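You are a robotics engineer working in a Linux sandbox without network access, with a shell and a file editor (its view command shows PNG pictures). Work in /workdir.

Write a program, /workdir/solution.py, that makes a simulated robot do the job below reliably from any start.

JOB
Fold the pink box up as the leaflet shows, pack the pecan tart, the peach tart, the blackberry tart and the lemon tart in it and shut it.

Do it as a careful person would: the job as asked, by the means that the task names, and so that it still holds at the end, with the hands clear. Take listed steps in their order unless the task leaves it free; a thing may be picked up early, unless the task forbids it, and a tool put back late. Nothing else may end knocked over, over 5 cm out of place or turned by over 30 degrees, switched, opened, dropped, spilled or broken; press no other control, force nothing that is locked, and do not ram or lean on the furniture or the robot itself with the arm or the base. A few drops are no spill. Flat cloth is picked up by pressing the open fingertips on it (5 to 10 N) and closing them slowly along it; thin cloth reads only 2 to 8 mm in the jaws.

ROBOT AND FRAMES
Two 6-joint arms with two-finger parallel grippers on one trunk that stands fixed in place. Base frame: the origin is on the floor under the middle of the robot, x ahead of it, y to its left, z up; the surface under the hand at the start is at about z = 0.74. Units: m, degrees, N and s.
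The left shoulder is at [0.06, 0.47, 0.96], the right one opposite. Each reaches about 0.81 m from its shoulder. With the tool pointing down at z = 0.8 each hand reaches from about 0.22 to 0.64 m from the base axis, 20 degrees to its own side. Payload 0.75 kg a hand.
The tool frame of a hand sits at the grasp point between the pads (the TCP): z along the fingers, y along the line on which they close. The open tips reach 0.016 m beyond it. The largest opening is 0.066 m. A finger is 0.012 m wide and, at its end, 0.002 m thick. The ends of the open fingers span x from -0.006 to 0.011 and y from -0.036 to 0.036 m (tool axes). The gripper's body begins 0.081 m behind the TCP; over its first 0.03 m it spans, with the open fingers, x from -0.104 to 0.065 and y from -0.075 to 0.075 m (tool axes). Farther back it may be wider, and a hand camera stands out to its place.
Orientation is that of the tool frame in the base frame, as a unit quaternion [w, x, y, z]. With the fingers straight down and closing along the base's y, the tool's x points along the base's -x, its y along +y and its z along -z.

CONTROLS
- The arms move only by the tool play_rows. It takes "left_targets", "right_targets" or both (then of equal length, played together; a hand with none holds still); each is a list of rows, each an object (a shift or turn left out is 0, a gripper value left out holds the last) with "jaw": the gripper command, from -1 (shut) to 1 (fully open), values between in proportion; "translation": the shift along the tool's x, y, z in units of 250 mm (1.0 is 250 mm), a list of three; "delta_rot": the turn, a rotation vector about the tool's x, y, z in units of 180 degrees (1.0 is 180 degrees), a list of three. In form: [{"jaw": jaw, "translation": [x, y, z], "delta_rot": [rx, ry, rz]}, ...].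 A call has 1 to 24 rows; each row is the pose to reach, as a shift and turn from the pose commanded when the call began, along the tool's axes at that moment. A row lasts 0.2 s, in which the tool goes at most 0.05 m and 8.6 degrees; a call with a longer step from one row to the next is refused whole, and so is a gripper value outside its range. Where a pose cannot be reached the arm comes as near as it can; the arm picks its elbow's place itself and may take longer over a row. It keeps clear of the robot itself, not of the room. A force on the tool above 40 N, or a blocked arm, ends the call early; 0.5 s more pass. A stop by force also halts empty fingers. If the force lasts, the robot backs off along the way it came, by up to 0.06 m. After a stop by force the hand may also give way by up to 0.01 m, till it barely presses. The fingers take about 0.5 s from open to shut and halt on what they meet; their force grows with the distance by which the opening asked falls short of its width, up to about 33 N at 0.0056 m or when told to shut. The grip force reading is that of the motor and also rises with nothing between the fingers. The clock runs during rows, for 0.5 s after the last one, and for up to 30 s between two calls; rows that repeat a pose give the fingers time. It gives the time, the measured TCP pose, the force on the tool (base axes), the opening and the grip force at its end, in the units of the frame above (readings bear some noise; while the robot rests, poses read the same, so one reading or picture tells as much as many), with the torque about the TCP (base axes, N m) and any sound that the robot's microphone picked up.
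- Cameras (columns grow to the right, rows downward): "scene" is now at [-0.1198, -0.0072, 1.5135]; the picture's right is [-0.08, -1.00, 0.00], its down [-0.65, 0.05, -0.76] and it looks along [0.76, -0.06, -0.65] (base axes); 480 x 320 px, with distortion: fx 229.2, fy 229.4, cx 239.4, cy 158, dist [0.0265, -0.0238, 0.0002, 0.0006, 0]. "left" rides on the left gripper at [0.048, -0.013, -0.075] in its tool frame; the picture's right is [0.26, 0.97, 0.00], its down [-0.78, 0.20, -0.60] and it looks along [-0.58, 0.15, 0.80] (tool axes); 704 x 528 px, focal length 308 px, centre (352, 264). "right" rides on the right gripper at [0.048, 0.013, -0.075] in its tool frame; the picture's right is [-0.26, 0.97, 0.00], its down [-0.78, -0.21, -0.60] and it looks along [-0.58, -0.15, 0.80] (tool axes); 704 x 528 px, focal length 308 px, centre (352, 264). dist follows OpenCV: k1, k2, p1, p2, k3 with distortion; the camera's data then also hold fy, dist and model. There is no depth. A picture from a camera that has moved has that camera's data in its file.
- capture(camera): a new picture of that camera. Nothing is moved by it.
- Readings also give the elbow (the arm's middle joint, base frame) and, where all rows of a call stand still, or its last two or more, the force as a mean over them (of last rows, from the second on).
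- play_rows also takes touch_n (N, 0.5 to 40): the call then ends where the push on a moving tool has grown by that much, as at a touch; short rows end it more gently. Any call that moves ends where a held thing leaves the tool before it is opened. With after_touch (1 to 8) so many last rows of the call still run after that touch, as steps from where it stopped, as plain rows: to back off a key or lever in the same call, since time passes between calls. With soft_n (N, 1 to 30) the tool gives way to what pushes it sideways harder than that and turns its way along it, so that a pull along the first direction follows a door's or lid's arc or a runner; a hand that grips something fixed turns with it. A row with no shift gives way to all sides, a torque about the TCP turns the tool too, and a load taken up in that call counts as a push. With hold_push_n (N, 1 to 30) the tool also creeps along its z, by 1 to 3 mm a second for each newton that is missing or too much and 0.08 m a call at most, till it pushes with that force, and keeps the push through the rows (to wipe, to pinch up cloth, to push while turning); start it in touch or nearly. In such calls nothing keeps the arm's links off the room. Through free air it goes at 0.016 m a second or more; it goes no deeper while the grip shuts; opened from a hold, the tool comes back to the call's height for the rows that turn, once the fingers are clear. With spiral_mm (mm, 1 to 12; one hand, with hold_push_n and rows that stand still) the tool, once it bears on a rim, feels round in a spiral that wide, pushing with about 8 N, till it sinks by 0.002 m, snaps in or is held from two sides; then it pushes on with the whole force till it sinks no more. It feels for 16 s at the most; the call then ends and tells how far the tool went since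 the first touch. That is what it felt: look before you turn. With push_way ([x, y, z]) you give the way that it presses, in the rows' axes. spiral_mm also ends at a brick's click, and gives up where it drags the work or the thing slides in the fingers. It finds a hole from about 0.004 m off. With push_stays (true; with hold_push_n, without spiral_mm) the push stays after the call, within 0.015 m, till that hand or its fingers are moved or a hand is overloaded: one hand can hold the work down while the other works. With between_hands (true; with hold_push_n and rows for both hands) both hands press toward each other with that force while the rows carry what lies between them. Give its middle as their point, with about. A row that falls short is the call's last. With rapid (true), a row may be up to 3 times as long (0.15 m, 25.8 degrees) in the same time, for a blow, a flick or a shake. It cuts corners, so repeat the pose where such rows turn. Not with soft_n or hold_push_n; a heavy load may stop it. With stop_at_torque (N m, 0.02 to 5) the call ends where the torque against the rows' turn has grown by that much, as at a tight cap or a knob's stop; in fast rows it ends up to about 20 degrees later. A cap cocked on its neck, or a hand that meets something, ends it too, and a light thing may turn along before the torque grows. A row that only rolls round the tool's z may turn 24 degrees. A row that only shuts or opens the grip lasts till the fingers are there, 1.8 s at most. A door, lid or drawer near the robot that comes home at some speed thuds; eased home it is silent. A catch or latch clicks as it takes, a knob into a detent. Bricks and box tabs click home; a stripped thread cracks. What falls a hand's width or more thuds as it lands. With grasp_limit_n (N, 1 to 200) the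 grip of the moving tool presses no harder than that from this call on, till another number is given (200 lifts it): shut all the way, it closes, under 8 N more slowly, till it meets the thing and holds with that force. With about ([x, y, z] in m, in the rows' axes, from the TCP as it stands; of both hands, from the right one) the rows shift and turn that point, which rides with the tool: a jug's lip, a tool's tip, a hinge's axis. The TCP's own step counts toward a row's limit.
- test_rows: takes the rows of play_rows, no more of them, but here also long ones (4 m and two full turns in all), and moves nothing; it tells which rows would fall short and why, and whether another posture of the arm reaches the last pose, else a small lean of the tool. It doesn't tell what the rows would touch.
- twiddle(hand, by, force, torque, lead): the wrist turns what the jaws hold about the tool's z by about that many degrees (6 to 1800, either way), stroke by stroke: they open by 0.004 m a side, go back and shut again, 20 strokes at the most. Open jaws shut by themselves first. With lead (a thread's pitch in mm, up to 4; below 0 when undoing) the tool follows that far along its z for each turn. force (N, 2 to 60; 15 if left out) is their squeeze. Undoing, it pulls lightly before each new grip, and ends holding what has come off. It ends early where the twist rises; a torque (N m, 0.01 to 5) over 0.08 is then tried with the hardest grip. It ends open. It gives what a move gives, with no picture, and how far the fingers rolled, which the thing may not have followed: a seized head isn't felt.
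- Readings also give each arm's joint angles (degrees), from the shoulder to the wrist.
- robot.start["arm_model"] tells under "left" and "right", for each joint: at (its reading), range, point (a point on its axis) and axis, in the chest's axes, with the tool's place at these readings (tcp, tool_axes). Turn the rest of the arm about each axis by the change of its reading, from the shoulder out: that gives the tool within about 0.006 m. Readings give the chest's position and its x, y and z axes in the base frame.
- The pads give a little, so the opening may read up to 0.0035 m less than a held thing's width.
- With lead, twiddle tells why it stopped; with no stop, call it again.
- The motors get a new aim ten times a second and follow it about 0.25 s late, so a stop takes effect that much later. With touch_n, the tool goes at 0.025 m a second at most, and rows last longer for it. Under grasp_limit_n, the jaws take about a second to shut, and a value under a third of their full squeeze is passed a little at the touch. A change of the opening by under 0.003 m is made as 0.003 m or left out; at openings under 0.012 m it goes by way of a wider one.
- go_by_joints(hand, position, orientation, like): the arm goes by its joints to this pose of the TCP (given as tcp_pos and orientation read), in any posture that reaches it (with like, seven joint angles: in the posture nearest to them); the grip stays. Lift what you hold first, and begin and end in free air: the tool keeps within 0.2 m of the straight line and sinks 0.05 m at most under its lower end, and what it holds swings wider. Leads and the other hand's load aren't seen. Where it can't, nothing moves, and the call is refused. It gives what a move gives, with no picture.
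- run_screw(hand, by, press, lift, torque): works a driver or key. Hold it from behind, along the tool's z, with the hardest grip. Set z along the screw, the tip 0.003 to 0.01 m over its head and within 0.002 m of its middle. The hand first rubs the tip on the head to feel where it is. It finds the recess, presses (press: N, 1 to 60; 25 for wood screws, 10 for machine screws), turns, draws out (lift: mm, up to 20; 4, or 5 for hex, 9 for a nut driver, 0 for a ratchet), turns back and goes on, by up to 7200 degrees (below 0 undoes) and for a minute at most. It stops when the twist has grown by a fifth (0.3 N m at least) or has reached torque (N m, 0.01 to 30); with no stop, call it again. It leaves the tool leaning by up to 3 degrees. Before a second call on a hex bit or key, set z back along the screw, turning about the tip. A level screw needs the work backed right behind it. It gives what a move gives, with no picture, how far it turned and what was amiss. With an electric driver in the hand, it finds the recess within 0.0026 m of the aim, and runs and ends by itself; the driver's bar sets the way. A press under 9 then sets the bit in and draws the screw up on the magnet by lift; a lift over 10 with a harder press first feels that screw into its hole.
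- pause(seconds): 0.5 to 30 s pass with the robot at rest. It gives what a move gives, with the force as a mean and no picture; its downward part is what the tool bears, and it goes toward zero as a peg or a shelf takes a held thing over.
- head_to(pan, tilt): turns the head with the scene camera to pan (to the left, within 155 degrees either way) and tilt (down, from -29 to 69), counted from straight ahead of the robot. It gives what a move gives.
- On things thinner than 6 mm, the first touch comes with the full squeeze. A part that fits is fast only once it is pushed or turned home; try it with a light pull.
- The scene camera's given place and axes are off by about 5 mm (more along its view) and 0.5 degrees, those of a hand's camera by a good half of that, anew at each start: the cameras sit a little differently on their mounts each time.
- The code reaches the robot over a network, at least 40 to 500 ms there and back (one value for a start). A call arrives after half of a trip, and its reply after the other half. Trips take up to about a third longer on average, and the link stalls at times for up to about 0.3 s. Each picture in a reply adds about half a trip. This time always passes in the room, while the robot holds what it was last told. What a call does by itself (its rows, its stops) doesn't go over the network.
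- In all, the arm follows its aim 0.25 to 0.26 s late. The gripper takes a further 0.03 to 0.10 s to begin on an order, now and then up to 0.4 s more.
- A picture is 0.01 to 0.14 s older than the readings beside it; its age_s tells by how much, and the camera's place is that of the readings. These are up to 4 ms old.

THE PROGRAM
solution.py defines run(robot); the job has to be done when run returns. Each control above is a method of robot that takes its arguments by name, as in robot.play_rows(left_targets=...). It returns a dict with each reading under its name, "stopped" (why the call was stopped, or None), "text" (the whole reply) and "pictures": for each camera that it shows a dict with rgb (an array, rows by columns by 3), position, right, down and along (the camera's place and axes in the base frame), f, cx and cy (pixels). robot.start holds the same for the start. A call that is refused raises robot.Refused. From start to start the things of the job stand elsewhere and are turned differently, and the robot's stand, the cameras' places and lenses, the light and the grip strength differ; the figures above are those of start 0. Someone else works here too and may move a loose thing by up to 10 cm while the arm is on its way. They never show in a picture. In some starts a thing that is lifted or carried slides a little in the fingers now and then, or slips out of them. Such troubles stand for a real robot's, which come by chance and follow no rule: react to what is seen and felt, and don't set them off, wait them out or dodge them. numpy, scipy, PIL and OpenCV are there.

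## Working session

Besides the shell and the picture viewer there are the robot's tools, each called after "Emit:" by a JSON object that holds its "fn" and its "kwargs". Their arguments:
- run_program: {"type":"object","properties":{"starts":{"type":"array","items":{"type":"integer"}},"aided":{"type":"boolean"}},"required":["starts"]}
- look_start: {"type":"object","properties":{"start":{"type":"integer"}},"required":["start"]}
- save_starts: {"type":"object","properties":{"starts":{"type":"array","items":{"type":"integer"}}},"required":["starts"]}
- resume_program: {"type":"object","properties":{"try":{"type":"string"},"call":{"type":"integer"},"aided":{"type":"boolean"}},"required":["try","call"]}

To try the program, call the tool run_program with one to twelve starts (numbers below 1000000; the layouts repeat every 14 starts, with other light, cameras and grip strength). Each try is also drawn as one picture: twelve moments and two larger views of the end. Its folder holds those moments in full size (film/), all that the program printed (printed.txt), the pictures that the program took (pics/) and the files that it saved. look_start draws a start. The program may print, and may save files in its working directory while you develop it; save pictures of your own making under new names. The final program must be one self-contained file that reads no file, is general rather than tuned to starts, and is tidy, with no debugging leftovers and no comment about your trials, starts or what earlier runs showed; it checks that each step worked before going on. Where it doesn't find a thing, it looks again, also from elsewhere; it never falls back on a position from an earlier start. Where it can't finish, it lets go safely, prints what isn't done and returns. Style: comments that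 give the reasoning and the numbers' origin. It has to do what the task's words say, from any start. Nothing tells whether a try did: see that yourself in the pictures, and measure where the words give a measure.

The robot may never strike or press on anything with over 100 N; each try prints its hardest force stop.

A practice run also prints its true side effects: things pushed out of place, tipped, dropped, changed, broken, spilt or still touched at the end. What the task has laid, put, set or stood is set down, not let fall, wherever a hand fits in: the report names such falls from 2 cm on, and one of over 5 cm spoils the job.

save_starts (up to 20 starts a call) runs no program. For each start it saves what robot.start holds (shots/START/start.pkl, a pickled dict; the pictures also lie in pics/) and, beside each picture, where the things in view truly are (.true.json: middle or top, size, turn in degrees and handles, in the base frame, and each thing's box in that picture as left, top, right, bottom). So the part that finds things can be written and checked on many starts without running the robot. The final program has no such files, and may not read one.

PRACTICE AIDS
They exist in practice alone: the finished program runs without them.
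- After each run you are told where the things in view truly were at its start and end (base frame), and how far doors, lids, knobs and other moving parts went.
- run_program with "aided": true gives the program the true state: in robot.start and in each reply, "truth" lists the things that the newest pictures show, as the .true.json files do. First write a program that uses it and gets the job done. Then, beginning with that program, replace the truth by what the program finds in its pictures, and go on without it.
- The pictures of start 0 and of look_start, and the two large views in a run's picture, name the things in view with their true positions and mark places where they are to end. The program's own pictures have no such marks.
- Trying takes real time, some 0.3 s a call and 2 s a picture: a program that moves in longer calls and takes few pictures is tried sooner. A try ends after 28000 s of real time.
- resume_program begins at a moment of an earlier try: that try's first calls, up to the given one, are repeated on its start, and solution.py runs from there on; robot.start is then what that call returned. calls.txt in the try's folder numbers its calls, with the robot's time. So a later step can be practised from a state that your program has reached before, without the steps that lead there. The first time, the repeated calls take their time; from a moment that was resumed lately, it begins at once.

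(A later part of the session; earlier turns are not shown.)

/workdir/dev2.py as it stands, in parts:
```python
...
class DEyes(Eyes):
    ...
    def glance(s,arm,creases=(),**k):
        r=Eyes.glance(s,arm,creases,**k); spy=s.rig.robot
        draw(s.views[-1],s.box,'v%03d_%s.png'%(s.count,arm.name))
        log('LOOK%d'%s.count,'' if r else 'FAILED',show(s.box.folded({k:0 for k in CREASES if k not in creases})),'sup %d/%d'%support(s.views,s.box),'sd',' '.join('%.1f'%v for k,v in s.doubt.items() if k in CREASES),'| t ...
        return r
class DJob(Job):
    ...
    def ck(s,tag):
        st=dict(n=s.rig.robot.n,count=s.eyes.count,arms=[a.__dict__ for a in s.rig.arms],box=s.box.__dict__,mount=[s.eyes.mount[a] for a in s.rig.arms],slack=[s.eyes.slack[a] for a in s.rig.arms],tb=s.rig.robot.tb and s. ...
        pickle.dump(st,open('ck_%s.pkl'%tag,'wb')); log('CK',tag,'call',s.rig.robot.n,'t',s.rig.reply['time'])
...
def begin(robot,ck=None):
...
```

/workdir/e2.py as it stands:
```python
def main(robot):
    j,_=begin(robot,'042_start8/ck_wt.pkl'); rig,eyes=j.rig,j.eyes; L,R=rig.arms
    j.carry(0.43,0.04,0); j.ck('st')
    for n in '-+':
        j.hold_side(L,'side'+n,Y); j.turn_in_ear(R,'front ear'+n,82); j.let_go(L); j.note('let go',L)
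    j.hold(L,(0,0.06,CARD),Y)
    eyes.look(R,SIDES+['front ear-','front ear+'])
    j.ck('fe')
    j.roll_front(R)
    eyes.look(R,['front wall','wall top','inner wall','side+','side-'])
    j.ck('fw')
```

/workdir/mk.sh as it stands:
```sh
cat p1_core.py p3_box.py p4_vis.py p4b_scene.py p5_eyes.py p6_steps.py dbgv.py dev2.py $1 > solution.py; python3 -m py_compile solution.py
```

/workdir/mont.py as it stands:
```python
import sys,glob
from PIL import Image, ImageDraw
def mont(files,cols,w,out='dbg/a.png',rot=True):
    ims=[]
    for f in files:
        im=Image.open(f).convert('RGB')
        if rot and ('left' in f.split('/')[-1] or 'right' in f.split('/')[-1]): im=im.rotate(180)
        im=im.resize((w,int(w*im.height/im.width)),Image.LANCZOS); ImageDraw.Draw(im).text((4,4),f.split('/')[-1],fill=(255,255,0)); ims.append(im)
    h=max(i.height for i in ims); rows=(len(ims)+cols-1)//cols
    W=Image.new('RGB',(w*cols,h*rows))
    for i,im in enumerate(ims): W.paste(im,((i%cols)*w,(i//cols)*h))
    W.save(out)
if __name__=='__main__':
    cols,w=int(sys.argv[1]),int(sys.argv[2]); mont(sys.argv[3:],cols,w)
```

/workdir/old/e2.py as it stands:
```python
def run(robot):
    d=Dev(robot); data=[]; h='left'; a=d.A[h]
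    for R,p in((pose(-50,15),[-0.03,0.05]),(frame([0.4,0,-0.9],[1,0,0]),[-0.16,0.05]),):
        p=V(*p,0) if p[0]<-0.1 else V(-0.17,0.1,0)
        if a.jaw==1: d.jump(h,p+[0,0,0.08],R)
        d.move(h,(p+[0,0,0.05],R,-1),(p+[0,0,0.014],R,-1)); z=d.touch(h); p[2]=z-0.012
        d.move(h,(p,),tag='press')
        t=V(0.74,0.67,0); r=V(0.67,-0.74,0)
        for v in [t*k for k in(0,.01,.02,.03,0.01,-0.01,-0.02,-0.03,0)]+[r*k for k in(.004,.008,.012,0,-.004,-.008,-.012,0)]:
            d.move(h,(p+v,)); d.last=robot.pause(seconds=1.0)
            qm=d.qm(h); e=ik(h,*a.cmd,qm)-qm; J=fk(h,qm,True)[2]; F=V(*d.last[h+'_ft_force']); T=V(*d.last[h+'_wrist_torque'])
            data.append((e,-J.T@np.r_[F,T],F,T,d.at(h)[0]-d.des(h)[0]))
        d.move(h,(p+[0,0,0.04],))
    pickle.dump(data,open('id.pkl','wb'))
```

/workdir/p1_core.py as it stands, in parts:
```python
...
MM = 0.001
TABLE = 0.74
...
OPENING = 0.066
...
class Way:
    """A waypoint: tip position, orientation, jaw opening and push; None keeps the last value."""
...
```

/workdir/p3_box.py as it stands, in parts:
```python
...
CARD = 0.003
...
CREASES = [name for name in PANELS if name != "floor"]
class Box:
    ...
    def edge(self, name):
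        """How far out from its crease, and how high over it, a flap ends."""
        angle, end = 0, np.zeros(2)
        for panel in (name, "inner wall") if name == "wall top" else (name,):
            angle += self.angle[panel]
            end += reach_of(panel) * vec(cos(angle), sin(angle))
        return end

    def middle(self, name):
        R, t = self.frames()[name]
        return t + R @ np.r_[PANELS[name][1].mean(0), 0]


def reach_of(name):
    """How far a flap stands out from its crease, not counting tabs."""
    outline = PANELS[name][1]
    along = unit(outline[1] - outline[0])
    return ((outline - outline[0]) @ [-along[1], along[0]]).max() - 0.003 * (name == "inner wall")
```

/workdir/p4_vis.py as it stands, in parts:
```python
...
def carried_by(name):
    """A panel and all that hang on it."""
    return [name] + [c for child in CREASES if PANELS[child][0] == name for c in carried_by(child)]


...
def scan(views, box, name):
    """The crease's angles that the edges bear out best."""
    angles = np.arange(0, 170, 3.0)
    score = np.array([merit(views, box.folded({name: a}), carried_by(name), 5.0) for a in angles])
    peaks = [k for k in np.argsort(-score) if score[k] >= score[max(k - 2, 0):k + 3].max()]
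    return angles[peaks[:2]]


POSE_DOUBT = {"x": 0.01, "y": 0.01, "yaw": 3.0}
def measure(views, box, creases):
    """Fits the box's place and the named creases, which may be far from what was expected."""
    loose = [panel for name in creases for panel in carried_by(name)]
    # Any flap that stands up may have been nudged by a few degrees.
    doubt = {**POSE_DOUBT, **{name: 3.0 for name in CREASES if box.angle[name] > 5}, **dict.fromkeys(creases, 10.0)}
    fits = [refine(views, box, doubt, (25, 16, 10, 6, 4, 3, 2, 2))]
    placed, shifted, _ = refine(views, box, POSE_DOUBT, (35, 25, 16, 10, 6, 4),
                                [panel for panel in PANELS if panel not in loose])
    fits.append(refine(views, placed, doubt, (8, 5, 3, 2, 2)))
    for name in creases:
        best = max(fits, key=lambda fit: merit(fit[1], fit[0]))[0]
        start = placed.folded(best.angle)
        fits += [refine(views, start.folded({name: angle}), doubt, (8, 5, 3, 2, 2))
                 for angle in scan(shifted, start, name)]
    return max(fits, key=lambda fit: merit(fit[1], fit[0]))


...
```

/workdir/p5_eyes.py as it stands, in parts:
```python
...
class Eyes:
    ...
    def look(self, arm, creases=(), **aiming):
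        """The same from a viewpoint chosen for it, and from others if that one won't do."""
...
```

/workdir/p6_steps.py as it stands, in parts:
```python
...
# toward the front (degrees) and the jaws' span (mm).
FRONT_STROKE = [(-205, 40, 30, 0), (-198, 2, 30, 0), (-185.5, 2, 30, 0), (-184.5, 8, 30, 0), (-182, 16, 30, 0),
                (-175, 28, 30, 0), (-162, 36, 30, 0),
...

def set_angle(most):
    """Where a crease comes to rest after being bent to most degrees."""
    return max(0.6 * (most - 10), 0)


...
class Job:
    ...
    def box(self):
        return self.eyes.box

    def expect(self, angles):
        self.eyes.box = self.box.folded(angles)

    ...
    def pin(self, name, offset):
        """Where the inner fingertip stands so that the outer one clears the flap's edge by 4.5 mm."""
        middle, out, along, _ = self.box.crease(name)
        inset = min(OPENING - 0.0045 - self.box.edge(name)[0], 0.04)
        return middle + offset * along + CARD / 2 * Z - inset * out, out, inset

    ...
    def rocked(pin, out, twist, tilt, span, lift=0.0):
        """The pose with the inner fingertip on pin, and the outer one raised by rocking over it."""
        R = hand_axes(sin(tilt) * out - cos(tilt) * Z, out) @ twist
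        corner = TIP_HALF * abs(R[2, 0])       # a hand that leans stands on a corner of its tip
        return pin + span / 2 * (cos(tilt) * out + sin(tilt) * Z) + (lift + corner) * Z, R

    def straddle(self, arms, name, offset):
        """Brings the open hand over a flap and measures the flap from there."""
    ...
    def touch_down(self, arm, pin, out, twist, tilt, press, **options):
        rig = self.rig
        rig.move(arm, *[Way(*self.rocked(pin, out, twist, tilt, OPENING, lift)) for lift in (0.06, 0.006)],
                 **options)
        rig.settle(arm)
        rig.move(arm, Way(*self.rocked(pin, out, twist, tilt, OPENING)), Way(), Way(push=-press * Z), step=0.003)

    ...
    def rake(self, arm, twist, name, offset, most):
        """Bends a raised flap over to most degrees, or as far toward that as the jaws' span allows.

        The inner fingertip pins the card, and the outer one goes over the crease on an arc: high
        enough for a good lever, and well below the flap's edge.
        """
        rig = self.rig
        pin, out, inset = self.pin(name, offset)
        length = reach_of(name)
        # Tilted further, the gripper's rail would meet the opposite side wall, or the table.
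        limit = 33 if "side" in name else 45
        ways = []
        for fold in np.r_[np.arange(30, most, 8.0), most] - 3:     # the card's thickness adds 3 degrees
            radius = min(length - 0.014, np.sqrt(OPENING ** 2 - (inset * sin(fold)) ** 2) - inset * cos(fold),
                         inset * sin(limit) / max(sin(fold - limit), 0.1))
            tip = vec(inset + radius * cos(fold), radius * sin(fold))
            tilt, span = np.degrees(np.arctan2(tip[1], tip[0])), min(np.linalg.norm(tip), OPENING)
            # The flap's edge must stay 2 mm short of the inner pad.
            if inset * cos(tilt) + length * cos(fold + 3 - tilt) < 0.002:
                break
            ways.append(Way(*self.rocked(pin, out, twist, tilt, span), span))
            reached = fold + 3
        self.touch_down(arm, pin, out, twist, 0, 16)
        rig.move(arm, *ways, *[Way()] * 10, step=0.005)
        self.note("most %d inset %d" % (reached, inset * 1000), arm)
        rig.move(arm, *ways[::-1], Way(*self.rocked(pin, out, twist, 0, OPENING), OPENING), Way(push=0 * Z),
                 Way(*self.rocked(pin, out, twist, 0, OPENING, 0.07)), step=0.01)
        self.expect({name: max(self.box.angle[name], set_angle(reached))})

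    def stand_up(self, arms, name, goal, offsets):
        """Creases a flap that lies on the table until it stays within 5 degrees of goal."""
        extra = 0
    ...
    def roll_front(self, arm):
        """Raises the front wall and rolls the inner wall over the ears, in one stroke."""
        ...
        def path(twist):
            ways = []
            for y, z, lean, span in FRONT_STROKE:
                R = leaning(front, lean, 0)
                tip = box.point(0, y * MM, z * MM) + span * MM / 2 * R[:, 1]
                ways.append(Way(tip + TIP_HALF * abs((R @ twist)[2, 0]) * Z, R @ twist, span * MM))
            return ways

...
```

```bash
cd /workdir && python3 mont.py 2 800 runs/043_start8/v03[2345]_left.png
```

```text
(no output)
```

View /workdir/dbg/a.png

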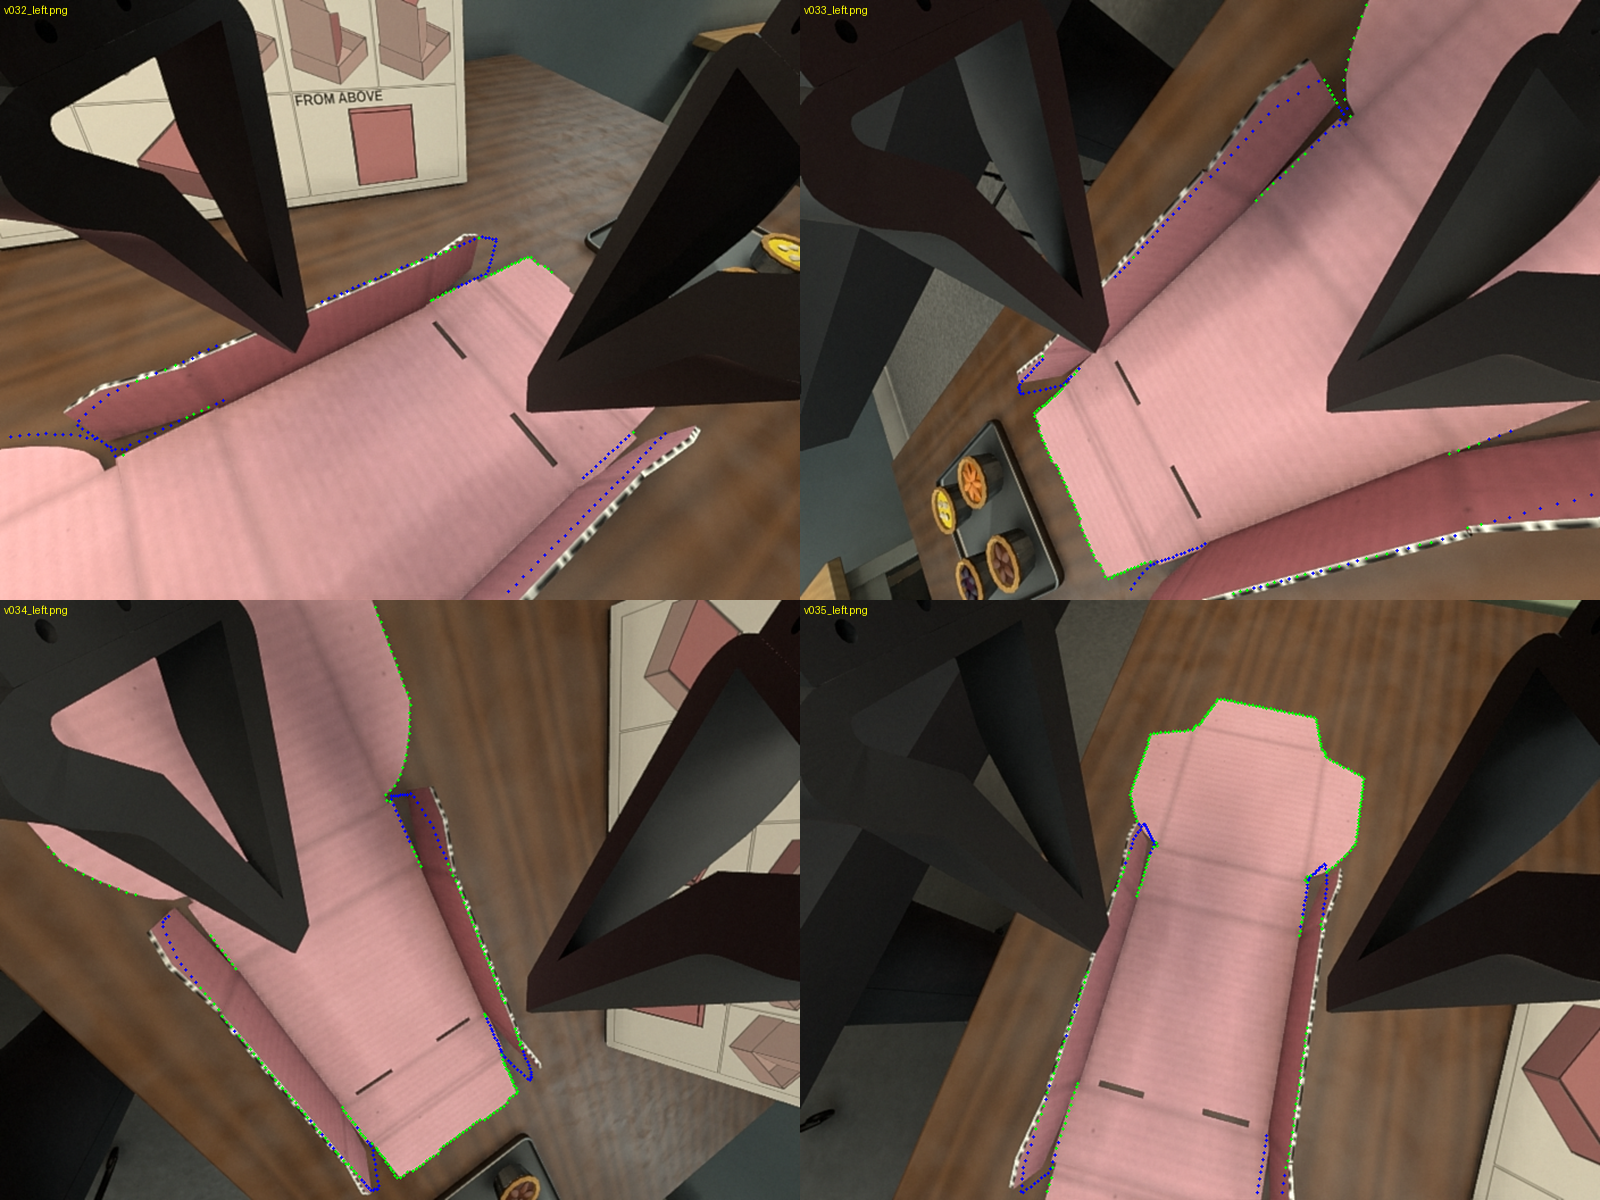

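```bash
cd /workdir && python3 - <<'E'
s=open('p4_vis.py').read()
s=s.replace('''    doubt = {**POSE_DOUBT, **{name: 3.0 for name in CREASES if box.angle[name] > 5}, **dict.fromkeys(creases, 10.0)}
''','''    raised = {name: 4.0 for name in CREASES if box.middle(name)[2] > TABLE + CARD}
    doubt = {**POSE_DOUBT, **raised, **dict.fromkeys(creases, 10.0)}
''')
s=s.replace("angles = np.arange(0, 170, 3.0)","angles = np.arange(-15, 170, 3.0)")
open('p4_vis.py','w').write(s)
s=open('p6_steps.py').read()
s=s.replace('''                 Way(*self.rocked(pin, out, twist, 0, OPENING, 0.07)), step=0.01)
        self.expect({name: max(self.box.angle[name], set_angle(reached))})''','''                 Way(*self.rocked(pin, out, twist, 0, OPENING, 0.07)), step=0.01)
        self.expect({name: max(self.box.angle[name], set_angle(reached))})
        if reached > 140:
            # From 135 degrees on, a side's ears bear on the card beside it and bend back.
            self.expect(dict.fromkeys(carried_by(name)[1:], -10.0))''')
open('p6_steps.py','w').write(s)
s=open('dev2.py').read()
s=s.replace("for k,v in s.doubt.items() if k in CREASES","for k,v in s.doubt.items() if k in creases")
open('dev2.py','w').write(s)
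E
sed -i "s/^    j.carry(0.43/    j.expect({k:-10. for k in CREASES if 'ear' in k}); j.carry(0.43/" e2.py; sh mk.sh e2.py
```

```text
(no output)
```

Emit:
{"fn": "resume_program", "kwargs": {"try": "042_start8", "call": 204, "aided": true}}

```text
start 8: the program ran to its end; ended at 577 s after 78 calls; force stops 0; side effects: tart box is still touched; picture: runs/044_start8/film.png
truly, at the start (base frame, m): pink box middle [0.445, 0.049, 0.741], turned 1.0 degrees; pecan tart middle [0.453, -0.267, 0.755], turned -179.0 degrees; pink box inside top [0.445, 0.051, 0.743], turned 1.0 degrees; peach tart middle [0.371, -0.269, 0.755], turned -142.0 degrees; blackberry tart middle [0.455, -0.357, 0.755], turned -105.0 degrees; lemon tart middle [0.373, -0.359, 0.755], turned -68.0 degrees; small baking sheet middle [0.413, -0.313, 0.744], turned -179.0 degrees; pink box left side middle [0.343, 0.048, 0.741], turned to -0.0 degrees (shut 90.0, open 0.0); pink box left front ear middle [0.344, -0.059, 0.741], turned to -0.0 degrees (shut 90.0, open 0.0); pink box left back ear middle [0.342, 0.155, 0.741], turned to 0.0 degrees (shut 90.0, open 0.0); pink box front wall middle [0.446, -0.058, 0.741], turned to -0.0 degrees (shut 90.0, open 0.0); pink box wall top middle [0.446, -0.087, 0.741], turned to -0.0 degrees (shut 90.0, open 0.0); pink box inner wall middle [0.446, -0.115, 0.741], turned to 0.0 degrees (shut 90.0, open 0.0); pink box back wall middle [0.444, 0.157, 0.741], turned to -0.0 degrees (shut 90.0, open 0.0); pink box left lid wing middle [0.351, 0.261, 0.741], turned to 0.0 degrees (shut 90.0, open 0.0); pink box right side middle [0.547, 0.05, 0.741], turned to -0.0 degrees (shut 90.0, open 0.0)
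truly, at the end (base frame, m): pink box middle [0.433, 0.044, 0.741], turned 3.0 degrees; pecan tart middle [0.453, -0.267, 0.755], turned -179.0 degrees; pink box inside top [0.433, 0.045, 0.743], turned 3.0 degrees; peach tart middle [0.371, -0.269, 0.755], turned -142.0 degrees; blackberry tart middle [0.455, -0.357, 0.755], turned -105.0 degrees; lemon tart middle [0.373, -0.359, 0.755], turned -68.0 degrees; pink box back wall middle [0.428, 0.151, 0.742], turned to 0.1 degrees (shut 90.0, open 0.0); pink box right back ear middle [0.512, 0.154, 0.766], turned to -12.5 degrees (shut 90.0, open 0.0); pink box left back ear middle [0.345, 0.146, 0.766], turned to -7.1 degrees (shut 90.0, open 0.0); pink box right side middle [0.511, 0.047, 0.767], turned to 86.0 degrees (shut 90.0, open 0.0); pink box left side middle [0.354, 0.04, 0.767], turned to 83.7 degrees (shut 90.0, open 0.0); pink box lid middle [0.423, 0.253, 0.742], turned to -0.1 degrees (shut 90.0, open 0.0); pink box right front ear middle [0.486, -0.036, 0.769], turned to 82.3 degrees (shut 90.0, open 0.0); pink box right lid wing middle [0.514, 0.26, 0.742], turned to 0.2 degrees (shut 90.0, open 0.0); pink box left lid wing middle [0.331, 0.251, 0.742], turned to 0.2 degrees (shut 90.0, open 0.0); pink box left front ear middle [0.386, -0.045, 0.77], turned to 75.0 degrees (shut 90.0, open 0.0)
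truly, parts that move: pink box left side turns from 90 (shut) to 0 (open) degrees: -0 at the start, -0 to 85.7 on the way, 83.7 at the end; pink box left front ear turns from 90 (shut) to 0 (open) degrees: -0 at the start, -7.1 to 133.3 on the way, 75 at the end; pink box left back ear turns from 90 (shut) to 0 (open) degrees: 0 at the start, -7.1 to 0 on the way, -7.1 at the end; pink box front wall turns from 90 (shut) to 0 (open) degrees: -0 at the start, -0.1 to 11.1 on the way, 0.1 at the end; pink box wall top turns from 90 (shut) to 0 (open) degrees: -0 at the start, -0 to 121.3 on the way, 60.6 at the end; pink box inner wall turns from 90 (shut) to 0 (open) degrees: 0 at the start, -0.9 to 14.9 on the way, 1.5 at the end; pink box back wall turns from 90 (shut) to 0 (open) degrees: -0 at the start, -0 to 0.2 on the way, 0.1 at the end; pink box left lid wing turns from 90 (shut) to 0 (open) degrees: 0 at the start, 0 to 0.2 on the way, 0.2 at the end
```

```bash
cd /workdir && cut -c1-190 runs/044_start8/log.txt | sed 's/BE[-+]=-[0-9]* *//g' | head -70
```

```text
#210 grip L e[ 2.5 -1.9  2.2] F[-1  2  2] w2.0 (431.0 196.0 5.0) S+=86 S-=85 FE+=-13 FE-=-7 WT=7
#211 carried L e[-1.  -0.8  3.1] F[-6  8  2] w2.0 (429.0 42.0 1.0) S+=85 S-=85 FE+=-13 FE-=-7 WT=7
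LOOK32  (429.4 44.9 0.7) S+=86 S-=84 sup 211/224 sd 0.3 0.4 | true (429.0 42.0 1.0) S+=85 S-=84
CK st call 214 t 432.2
#220 grip L e[-1.4 -1.7  0.7] F[0 1 3] w2.0 (428.0 41.0 0.0) S+=85 S-=86 FE-=-7 WT=7
#224 sweep front ear- 146 R e[ 2.8 -2.   0.8] F[-4 -8  1] w0.0 (427.0 41.0 0.0) S+=85 S-=85 FE+=-13 FE-=133 WT=7
LOOK33 FAILED (427.0 43.2 0.6) S-=86 FE-=82 sup 148/261 sd 0.3 0.7 | true (427.0 41.0 0.0) S-=85 FE-=75
LOOK34  (427.3 45.3 0.3) S-=86 FE-=75 sup 206/247 sd 0.3 0.4 | true (427.0 41.0 0.0) S-=85 FE-=75
#231 let go L e[-0.8 -1.5  1.6] F[ 5 -5 -4] w29.6 (427.0 41.0 0.0) S-=84 FE-=75 WT=7
#238 grip L e[-0.6  1.  -1.2] F[-4  3  3] w2.0 (427.0 41.0 0.0) S+=86 S-=84 FE+=-13 FE-=75 
#242 sweep front ear+ 146 R e[ 1.9 -2.7  0. ] F[ -9 -10   2] w0.0 (426.0 42.0 0.0) S+=87 S-=84 FE+=147 FE-=75 WT=7
LOOK35  (426.6 45.5 0.1) S+=86 FE+=82 sup 207/219 sd 0.5 0.5 | true (426.0 42.0 0.0) S+=87 FE+=82
#246 let go L e[0.5 1.6 0.3] F[10 -6 -2] w29.6 (426.0 41.0 0.0) S+=86 S-=84 FE+=82 FE-=75 WT=7
LOOK36  (426.5 43.6 0.3) S+=87 S-=84 FE+=83 FE-=75 sup 240/261 sd 0.4 0.4 0.4 0.3 | true (426.0 41.0 0.0) S+=86 S-=84 FE+=82 FE-=75
CK fe call 252 t 525.7
#254 front (-198, 2, 30, 0) R e[-0.7 -0.5  0.5] F[-6 -3  3] w0.0 (426.0 40.0 0.0) S+=86 S-=84 FE+=82 FE-=75 WT=7
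#255 front (-185.5, 2, 30, 0) R e[-1.1 -2.7 -0.8] F[-7 -5  4] w0.0 (427.0 40.0 0.0) S+=86 S-=84 FE+=82 FE-=75 WT=6
#256 front (-184.5, 8, 30, 0) R e[ 0.2 -2.8 -1.4] F[ 1 -1 -6] w0.0 (427.0 41.0 0.0) S+=86 S-=84 FE+=82 FE-=75 WT=9
#257 front (-182, 16, 30, 0) R e[ 0.3 -4.4 -1.1] F[-1 -1 -5] w0.0 (427.0 41.0 0.0) S+=86 S-=84 FE+=82 FE-=75 FW=4 WT=11 IW=2
#258 front (-175, 28, 30, 0) R e[ 2.6 -8.  -3. ] F[-1 -4 -5] w0.0 (428.0 41.0 1.0) S+=86 S-=84 FE+=82 FE-=75 FW=6 WT=15 IW=5
#259 front (-162, 36, 30, 0) R e[  8.  -14.2  -1.9] F[-1 -7 -4] w0.0 (430.0 42.0 2.0) S+=86 S-=84 FE+=82 FE-=75 FW=5 WT=22 IW=10
#260 front (-143, 38, 30, 0) R e[ 13.8 -14.8   3.7] F[ -5 -10   6] w0.0 (433.0 44.0 3.0) S+=86 S-=84 FE+=82 FE-=75 WT=47 IW=15
#261 front (-128, 40, 30, 0) R e[ 5.4 -8.7 -0.8] F[-6 -7  3] w0.0 (433.0 44.0 3.0) S+=86 S-=84 FE+=82 FE-=75 FW=7 WT=66 IW=11
#262 front (-112, 42, 30, 0) R e[ 5.8 -8.3 -1. ] F[-7 -8  2] w0.0 (433.0 44.0 3.0) S+=86 S-=84 FE+=82 FE-=75 FW=10 WT=89 IW=11
#263 front (-97, 43, 30, 0) R e[ 5.9 -8.2 -0.6] F[-8 -8  2] w0.0 (433.0 44.0 3.0) S+=86 S-=84 FE+=82 FE-=75 FW=11 WT=108 IW=10
#264 front (-84, 44, 30, 0) R e[ 5.5 -6.6  0.2] F[-7 -8  3] w0.0 (433.0 44.0 3.0) S+=86 S-=84 FE+=82 FE-=83 FW=10 WT=121 IW=9
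#265 front (-84, 58, 30, 0) R e[-0.6  0.3  2.3] F[ 2  2 -5] w0.0 (433.0 44.0 3.0) S+=86 S-=84 FE+=82 FE-=75 WT=61 IW=2
#266 front (-80, 70, 25, 10) R e[-0.3 -0.4  0.7] F[-1  0 -4] w10.1 (433.0 44.0 3.0) S+=86 S-=84 FE+=82 FE-=75 WT=61 IW=2
#267 front (-69, 71, 15, 25) R e[-1.7 -0.2  0.5] F[-7 -9  1] w25.0 (433.0 44.0 3.0) S+=86 S-=84 FE+=82 FE-=75 WT=61 IW=2
#268 front (-58, 66, 5, 36) R e[-2.8  0.6  1.5] F[-7 -9  0] w35.9 (433.0 44.0 3.0) S+=86 S-=84 FE+=82 FE-=75 WT=61 IW=2
#269 front (-51, 57, 0, 42) R e[-1.5 -0.7  0.4] F[ -9 -11   1] w42.1 (433.0 44.0 3.0) S+=86 S-=84 FE+=82 FE-=75 WT=61 IW=2
#270 front (-50, 44, 0, 42) R e[-0.5 -0.6  0.4] F[-3 -3  2] w42.1 (433.0 44.0 3.0) S+=86 S-=84 FE+=82 FE-=75 WT=61 IW=2
#271 front (-57, 34, 0, 29) R e[-0.5 -0.5  2. ] F[1 2 3] w28.9 (433.0 44.0 3.0) S+=86 S-=84 FE+=82 FE-=75 WT=61 IW=2
#272 front (-66, 27, 0, 19) R e[ 0.3 -1.7  0.7] F[12 14 -3] w19.1 (433.0 44.0 3.0) S+=86 S-=84 FE+=82 FE-=75 WT=61 IW=2
#273 front (-69, 25, 0, 16) R e[ 0.3 -0.9  0.5] F[12 14 -4] w16.4 (433.0 44.0 3.0) S+=86 S-=84 FE+=82 FE-=75 WT=61 IW=2
#274 squeezed R e[ 0.5 -0.8  1.6] F[ 5  8 -3] w0.8 (433.0 44.0 3.0) S+=86 S-=84 FE+=82 FE-=75 WT=61 IW=2
#276 released R e[ 0.8 -1.8 -0.2] F[ 1  1 -5] w30.0 (433.0 44.0 3.0) S+=86 S-=84 FE+=82 FE-=75 WT=61 IW=2
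LOOK37 FAILED (432.9 46.8 2.7) S+=88 S-=84 WT=38 IW=26 sup 160/227 sd 0.7 0.4 6.4 6.6 0.9 | true (433.0 44.0 3.0) S+=86 S-=84 WT=61 IW=2
LOOK38 FAILED (433.4 46.7 3.0) S+=87 S-=84 WT=38 IW=26 sup 244/266 sd 0.5 0.4 6.4 6.7 1.3 | true (433.0 44.0 3.0) S+=86 S-=84 WT=61 IW=2
LOOK39  (433.2 46.0 2.8) S+=87 S-=83 WT=41 IW=24 sup 196/225 sd 0.5 0.4 6.7 7.0 1.8 | true (433.0 44.0 3.0) S+=86 S-=84 WT=61 IW=2
CK fw call 282 t 576.9
```

```bash
cd /workdir
python3 - <<'E'
s=open('p6_steps.py').read()
old=s[s.index('FRONT_STROKE = '):s.index('def set_angle')]
s=s.replace(old,'''FRONT_STROKE = [(-205, 40, 30, 0), (-198, 2, 30, 0), (-186, 2, 30, 0), (-185, 8, 30, 0), (-183, 16, 30, 0),
                (-179, 26, 30, 0), (-171, 36, 30, 0), (-158, 47, 30, 0), (-142, 61, 30, 0), (-124, 75, 30, 14),
                (-103, 83, 33, 30), (-81, 86, 36, 45), (-60, 83, 37, 52), (-43, 77, 37, 52),
                (-38, 67, 25, 51), (-37, 56, 13, 48), (-42, 44, 0, 42), (-52, 33, 0, 32), (-63, 27, 0, 21),
                (-68, 25, 0, 16)]


''')
s=s.replace("R @ twist, span * MM))","R @ twist, span * MM,\n                                -1.5 * front * (y > -150)))")
open('p6_steps.py','w').write(s)
E
cat > e2.py <<'E'
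def main(robot):
    j,_=begin(robot,'044_start8/ck_fe.pkl'); rig,eyes=j.rig,j.eyes; L,R=rig.arms
    j.roll_front(R)
    eyes.look(R,['front wall'])
    j.ck('fw')
E
sh mk.sh e2.py
```

```text
(no output)
```

Emit:
{"fn": "resume_program", "kwargs": {"try": "044_start8", "call": 252, "aided": true}}

```text
start 8: the program ran to its end; ended at 581 s after 31 calls; force stops 0; side effects: tart box is still touched; picture: runs/045_start8/film.png
truly, at the start (base frame, m): pink box middle [0.445, 0.049, 0.741], turned 1.0 degrees; pecan tart middle [0.453, -0.267, 0.755], turned -179.0 degrees; pink box inside top [0.445, 0.051, 0.743], turned 1.0 degrees; peach tart middle [0.371, -0.269, 0.755], turned -142.0 degrees; blackberry tart middle [0.455, -0.357, 0.755], turned -105.0 degrees; lemon tart middle [0.373, -0.359, 0.755], turned -68.0 degrees; small baking sheet middle [0.413, -0.313, 0.744], turned -179.0 degrees; pink box left side middle [0.343, 0.048, 0.741], turned to -0.0 degrees (shut 90.0, open 0.0); pink box left front ear middle [0.344, -0.059, 0.741], turned to -0.0 degrees (shut 90.0, open 0.0); pink box left back ear middle [0.342, 0.155, 0.741], turned to 0.0 degrees (shut 90.0, open 0.0); pink box front wall middle [0.446, -0.058, 0.741], turned to -0.0 degrees (shut 90.0, open 0.0); pink box wall top middle [0.446, -0.087, 0.741], turned to -0.0 degrees (shut 90.0, open 0.0); pink box inner wall middle [0.446, -0.115, 0.741], turned to 0.0 degrees (shut 90.0, open 0.0); pink box back wall middle [0.444, 0.157, 0.741], turned to -0.0 degrees (shut 90.0, open 0.0); pink box left lid wing middle [0.351, 0.261, 0.741], turned to 0.0 degrees (shut 90.0, open 0.0); pink box right side middle [0.547, 0.05, 0.741], turned to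 -0.0 degrees (shut 90.0, open 0.0)
truly, at the end (base frame, m): pink box middle [0.432, 0.043, 0.741], turned 2.0 degrees; pecan tart middle [0.453, -0.267, 0.755], turned -179.0 degrees; pink box inside top [0.432, 0.045, 0.743], turned 2.0 degrees; peach tart middle [0.371, -0.269, 0.755], turned -142.0 degrees; blackberry tart middle [0.455, -0.357, 0.755], turned -105.0 degrees; lemon tart middle [0.373, -0.359, 0.755], turned -68.0 degrees; pink box back wall middle [0.427, 0.15, 0.741], turned to 0.1 degrees (shut 90.0, open 0.0); pink box right back ear middle [0.512, 0.153, 0.766], turned to -12.5 degrees (shut 90.0, open 0.0); pink box left back ear middle [0.344, 0.146, 0.766], turned to -7.1 degrees (shut 90.0, open 0.0); pink box right side middle [0.511, 0.046, 0.767], turned to 84.8 degrees (shut 90.0, open 0.0); pink box left side middle [0.352, 0.04, 0.767], turned to 81.9 degrees (shut 90.0, open 0.0); pink box inner wall middle [0.436, -0.07, 0.804], turned to 42.1 degrees (shut 90.0, open 0.0); pink box lid middle [0.423, 0.252, 0.742], turned to -0.1 degrees (shut 90.0, open 0.0); pink box wall top middle [0.437, -0.079, 0.778], turned to 31.2 degrees (shut 90.0, open 0.0); pink box right front ear middle [0.485, -0.037, 0.77], turned to 82.3 degrees (shut 90.0, open 0.0); pink box right lid wing middle [0.515, 0.259, 0.742], turned to 0.2 degrees (shut 90.0, open 0.0)
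truly, parts that move: pink box left side turns from 90 (shut) to 0 (open) degrees: -0 at the start, -0 to 85.7 on the way, 81.9 at the end; pink box left front ear turns from 90 (shut) to 0 (open) degrees: -0 at the start, -7.1 to 133.3 on the way, 77 at the end; pink box left back ear turns from 90 (shut) to 0 (open) degrees: 0 at the start, -7.1 to 0 on the way, -7.1 at the end; pink box front wall turns from 90 (shut) to 0 (open) degrees: -0 at the start, -0.1 to 91.5 on the way, 39.8 at the end; pink box wall top turns from 90 (shut) to 0 (open) degrees: -0 at the start, -0 to 61.7 on the way, 31.2 at the end; pink box inner wall turns from 90 (shut) to 0 (open) degrees: 0 at the start, -0.6 to 74.2 on the way, 42.1 at the end; pink box back wall turns from 90 (shut) to 0 (open) degrees: -0 at the start, -0 to 0.2 on the way, 0.1 at the end; pink box left lid wing turns from 90 (shut) to 0 (open) degrees: 0 at the start, 0 to 0.2 on the way, 0.2 at the end
```

```bash
cd /workdir && cut -c1-190 runs/045_start8/log.txt | sed 's/BE[-+]=-[0-9]* *//g' | head -70
```

```text
#254 front (-198, 2, 30, 0) R e[-1.4 -1.1  0.1] F[-5 -3  4] w0.0 (426.0 40.0 0.0) S+=86 S-=84 FE-=75 WT=7
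#255 front (-186, 2, 30, 0) R e[-1.2 -2.2  0.1] F[-6 -5  4] w0.0 (427.0 40.0 0.0) S+=86 S-=84 FE+=82 FE-=75 WT=6
#256 front (-185, 8, 30, 0) R e[-0.8 -2.8 -1. ] F[-1 -1 -4] w0.0 (427.0 40.0 0.0) S+=86 S-=84 FE+=82 FE-=75 FW=1 WT=8
#257 front (-183, 16, 30, 0) R e[-0.5 -3.6 -1.6] F[ 0 -2 -6] w0.0 (427.0 40.0 0.0) S+=86 S-=84 FE+=82 FE-=75 FW=4 WT=10 IW=2
#258 front (-179, 26, 30, 0) R e[ 0.9 -4.8 -1.7] F[-1 -3 -6] w0.0 (427.0 41.0 0.0) S+=86 S-=84 FE+=82 FE-=75 FW=6 WT=14 IW=4
#259 front (-171, 36, 30, 0) R e[ 3.8 -8.2 -2.8] F[-1 -5 -5] w0.0 (428.0 41.0 1.0) S+=86 S-=84 FE+=82 FE-=75 FW=8 WT=18 IW=7
#260 front (-158, 47, 30, 0) R e[  6.2 -11.4  -0.8] F[-1 -6 -4] w0.0 (430.0 42.0 2.0) S+=86 S-=84 FE+=82 FE-=75 FW=10 WT=27 IW=13
#261 front (-142, 61, 30, 0) R e[ 3.  -1.6  1.7] F[2 0 0] w0.0 (429.0 42.0 1.0) S+=86 S-=84 FE+=82 FE-=75 FW=15 WT=50 IW=14
#262 front (-124, 75, 30, 14) R e[ 2.  -2.1  1.1] F[ 1 -2 -6] w13.7 (429.0 42.0 1.0) S+=86 S-=84 FE+=82 FE-=75 FW=30 WT=52 IW=11
#263 front (-103, 83, 33, 30) R e[1.2 0.6 3.2] F[-6 -6  2] w30.0 (429.0 42.0 1.0) S+=85 S-=80 FE+=83 FE-=78 FW=47 WT=52 IW=10
#264 front (-81, 86, 36, 45) R e[ 0.6 -0.9  3.4] F[-4 -6  5] w45.2 (429.0 42.0 1.0) S+=84 S-=78 FE+=85 FE-=81 FW=60 WT=52 IW=10
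#265 front (-60, 83, 37, 52) R e[0.2 0.4 4.3] F[-4 -5  4] w50.7 (429.0 42.0 1.0) S+=84 S-=77 FE+=87 FE-=85 FW=74 WT=52 IW=9
#266 front (-43, 77, 37, 52) R e[-0.1  3.5  6.2] F[-6 -7  5] w50.3 (429.0 42.0 1.0) S+=84 S-=78 FE+=94 FE-=100 FW=91 WT=45 IW=8
#267 front (-38, 67, 25, 51) R e[0.3 4.1 7.2] F[-7 -7  5] w50.7 (429.0 42.0 1.0) S+=83 S-=80 FE+=98 FE-=102 FW=91 WT=54 IW=11
#268 front (-37, 56, 13, 48) R e[0.9 4.6 7.7] F[-5 -8  3] w48.0 (429.0 42.0 1.0) S+=83 S-=83 FE+=102 FE-=102 FW=92 WT=62 IW=15
#269 front (-42, 44, 0, 42) R e[1.1 5.1 8.5] F[ -6 -10   6] w42.9 (429.0 42.0 1.0) S+=84 S-=84 FE+=101 FE-=101 FW=91 WT=52 IW=43
#270 front (-52, 33, 0, 32) R e[ 2.3  6.2 18.7] F[4 7 9] w33.9 (429.0 42.0 1.0) S+=84 S-=84 FE+=100 FE-=100 FW=91 WT=48 IW=50
#271 front (-63, 27, 0, 21) R e[ 3.9  7.4 25. ] F[ 2  3 14] w24.6 (431.0 43.0 2.0) S+=84 S-=84 FE+=99 FE-=99 FW=91 WT=42 IW=61
#272 front (-68, 25, 0, 16) R e[ 5.4  7.8 27. ] F[ 2  1 14] w19.5 (431.0 43.0 2.0) S+=84 S-=84 FE+=98 FE-=98 FW=91 WT=37 IW=72
#273 squeezed R e[ 5.8  6.4 26.9] F[ 2  2 15] w16.4 (431.0 43.0 2.0) S+=84 S-=84 FE+=96 FE-=96 FW=91 WT=40 IW=74
#275 released R e[-5.2  4.7  0.9] F[ 1  1 -5] w29.6 (432.0 43.0 2.0) S+=85 S-=84 FE+=83 FE-=82 FW=52 WT=31 IW=42
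LOOK37 FAILED (426.5 43.6 0.3) FW=90 sup 57/203 sd 1.7 | true (432.0 43.0 2.0) FW=52
LOOK38 FAILED (432.6 45.9 2.6) FW=90 sup 163/255 sd 1.5 | true (432.0 43.0 2.0) FW=40
LOOK39 FAILED (433.7 44.0 2.4) FW=90 sup 157/235 sd 0.9 | true (432.0 43.0 2.0) FW=40
LOOK40 FAILED (432.1 50.6 2.6) FW=90 sup 130/210 sd 1.2 | true (432.0 43.0 2.0) FW=40
Traceback (most recent call last):
  File "solution.py", line 1500, in run
    try: main(robot)
         ~~~~^^^^^^^
  File "solution.py", line 1505, in main
    eyes.look(R,['front wall'])
    ~~~~~~~~~^^^^^^^^^^^^^^^^^^
  File "solution.py", line 1060, in look
    raise Trouble("the box is not as it should be")
<run_path>.Trouble: the box is not as it should be
```

```bash
cd /workdir
python3 - <<'E'
s=open('p6_steps.py').read()
s=s.replace('self.box.edge(name)[0], 0.04)','self.box.edge(name)[0], reach_of(name) - 0.003)')
s=s.replace('limit = 33 if "side" in name else 45','limit = 28 if "side" in name else 45')
s=s.replace("self.touch_down(arm, pin, out, twist, 0, 16)","self.touch_down(arm, pin, out, twist, 0, 22 if most > 140 else 14)")
open('p6_steps.py','w').write(s)
E
cat > e2.py <<'E'
def main(robot):
    j,_=begin(robot,'038_start8/ck_s2.pkl'); rig,eyes=j.rig,j.eyes; L,R=rig.arms
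    for n in ('side-','side+'):
      for most in (160,168):
        arm,tw=j.straddle([L],n,0); j.rake(arm,tw,n,0,most); eyes.look(arm,carried_by(n))
    j.ck('s3')
E
sh mk.sh e2.py
```

```text
(no output)
```

Emit:
{"fn": "resume_program", "kwargs": {"try": "038_start8", "call": 136, "aided": true}}

```text
start 8: the program ran to its end; ended at 319 s after 17 calls; force stops 1, the hardest at 40 N; side effects: tart box left side is still touched; picture: runs/046_start8/film.png
truly, at the start (base frame, m): pink box middle [0.445, 0.049, 0.741], turned 1.0 degrees; pecan tart middle [0.453, -0.267, 0.755], turned -179.0 degrees; pink box inside top [0.445, 0.051, 0.743], turned 1.0 degrees; peach tart middle [0.371, -0.269, 0.755], turned -142.0 degrees; blackberry tart middle [0.455, -0.357, 0.755], turned -105.0 degrees; lemon tart middle [0.373, -0.359, 0.755], turned -68.0 degrees; small baking sheet middle [0.413, -0.313, 0.744], turned -179.0 degrees; pink box left side middle [0.343, 0.048, 0.741], turned to -0.0 degrees (shut 90.0, open 0.0); pink box left front ear middle [0.344, -0.059, 0.741], turned to -0.0 degrees (shut 90.0, open 0.0); pink box left back ear middle [0.342, 0.155, 0.741], turned to 0.0 degrees (shut 90.0, open 0.0); pink box front wall middle [0.446, -0.058, 0.741], turned to -0.0 degrees (shut 90.0, open 0.0); pink box wall top middle [0.446, -0.087, 0.741], turned to -0.0 degrees (shut 90.0, open 0.0); pink box inner wall middle [0.446, -0.115, 0.741], turned to 0.0 degrees (shut 90.0, open 0.0); pink box back wall middle [0.444, 0.157, 0.741], turned to -0.0 degrees (shut 90.0, open 0.0); pink box left lid wing middle [0.351, 0.261, 0.741], turned to 0.0 degrees (shut 90.0, open 0.0); pink box right side middle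 [0.547, 0.05, 0.741], turned to -0.0 degrees (shut 90.0, open 0.0)
truly, at the end (base frame, m): pink box middle [0.431, 0.189, 0.741], turned 7.0 degrees; pecan tart middle [0.453, -0.267, 0.755], turned -179.0 degrees; pink box inside top [0.431, 0.191, 0.743], turned 7.0 degrees; peach tart middle [0.371, -0.269, 0.755], turned -142.0 degrees; blackberry tart middle [0.455, -0.357, 0.755], turned -105.0 degrees; lemon tart middle [0.373, -0.359, 0.755], turned -68.0 degrees; pink box left side middle [0.376, 0.182, 0.756], turned to 145.8 degrees (shut 90.0, open 0.0); pink box left back ear middle [0.357, 0.285, 0.765], turned to -23.5 degrees (shut 90.0, open 0.0); pink box left front ear middle [0.382, 0.077, 0.765], turned to -23.3 degrees (shut 90.0, open 0.0); pink box back wall middle [0.418, 0.295, 0.742], turned to 0.1 degrees (shut 90.0, open 0.0); pink box front wall middle [0.444, 0.082, 0.742], turned to 0.7 degrees (shut 90.0, open 0.0); pink box right side middle [0.516, 0.199, 0.765], turned to 68.2 degrees (shut 90.0, open 0.0); pink box wall top middle [0.447, 0.054, 0.742], turned to -0.1 degrees (shut 90.0, open 0.0); pink box right back ear middle [0.504, 0.305, 0.765], turned to 0.1 degrees (shut 90.0, open 0.0); pink box right front ear middle [0.529, 0.092, 0.765], turned to -0.0 degrees (shut 90.0, open 0.0); pink box inner wall middle [0.451, 0.025, 0.742], turned to -0.0 degrees (shut 90.0, open 0.0)
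truly, parts that move: pink box left side turns from 90 (shut) to 0 (open) degrees: -0 at the start, -0 to 145.8 on the way, 145.8 at the end; pink box left front ear turns from 90 (shut) to 0 (open) degrees: -0 at the start, -24.1 to 0.3 on the way, -23.3 at the end; pink box left back ear turns from 90 (shut) to 0 (open) degrees: 0 at the start, -24.1 to 0.2 on the way, -23.5 at the end; pink box front wall turns from 90 (shut) to 0 (open) degrees: -0 at the start, -0 to 0.7 on the way, 0.7 at the end; pink box wall top turns from 90 (shut) to 0 (open) degrees: -0 at the start, -0.1 to -0 on the way, -0.1 at the end; pink box inner wall turns from 90 (shut) to 0 (open) degrees: 0 at the start, 0 to 0 on the way, -0 at the end; pink box back wall turns from 90 (shut) to 0 (open) degrees: -0 at the start, -0 to 0.2 on the way, 0.1 at the end; pink box left lid wing turns from 90 (shut) to 0 (open) degrees: 0 at the start, 0 to 0.2 on the way, 0.2 at the end
```

```bash
cd /workdir && cut -c1-190 runs/046_start8/log.txt | head -70
```

```text
LOOK23  (421.6 190.4 6.2) S-=71 sup 118/125 sd 0.6 | true (422.0 188.0 6.0) S-=71
#142 most 160 inset 45 L e[-5.4  0.4  0.1] F[-11   4  32] w25.0 (423.0 188.0 6.0) S+=68 S-=145 FE-=-24 BE-=-24
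LOOK24 FAILED (428.9 191.2 6.6) S-=84 FE-=-10 BE-=-10 sup 174/201 sd 0.5 0.7 0.6 | true (429.0 188.0 6.0) S-=83 FE-=-8 BE-=-8
LOOK25  (428.6 191.3 6.6) S-=84 FE-=-8 BE-=-7 sup 256/272 sd 0.3 0.3 0.4 | true (429.0 188.0 6.0) S-=83 FE-=-8 BE-=-8
LOOK26  (428.9 191.6 6.6) S-=83 sup 137/142 sd 0.6 | true (429.0 188.0 6.0) S-=83
ll last):
  File "solution.py", line 1500, in run
    try: main(robot)
         ~~~~^^^^^^^
  File "solution.py", line 1506, in main
    arm,tw=j.straddle([L],n,0); j.rake(arm,tw,n,0,most); eyes.look(arm,carried_by(n))
                                ~~~~~~^^^^^^^^^^^^^^^^^
  File "solution.py", line 1235, in rake
    rig.move(arm, *ways, *[Way()] * 10, step=0.005)
    ~~~~~~~~^^^^^^^^^^^^^^^^^^^^^^^^^^^^^^^^^^^^^^^
  File "solution.py", line 342, in move
    self.play({arm: self.steps(arm, ways, step, turn_step)}, **options)
    ~~~~~~~~~^^^^^^^^^^^^^^^^^^^^^^^^^^^^^^^^^^^^^^^^^^^^^^^^^^^^^^^^^^
  File "solution.py", line 335, in play
    raise Stopped("the arm was stopped: %s" % reason)
<run_path>.Stopped: the arm was stopped: stopped in row 20 (left hand): the force on the tool passed its limit at 40 N (the readings are from after the stop); the commanded pose is now the m
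```

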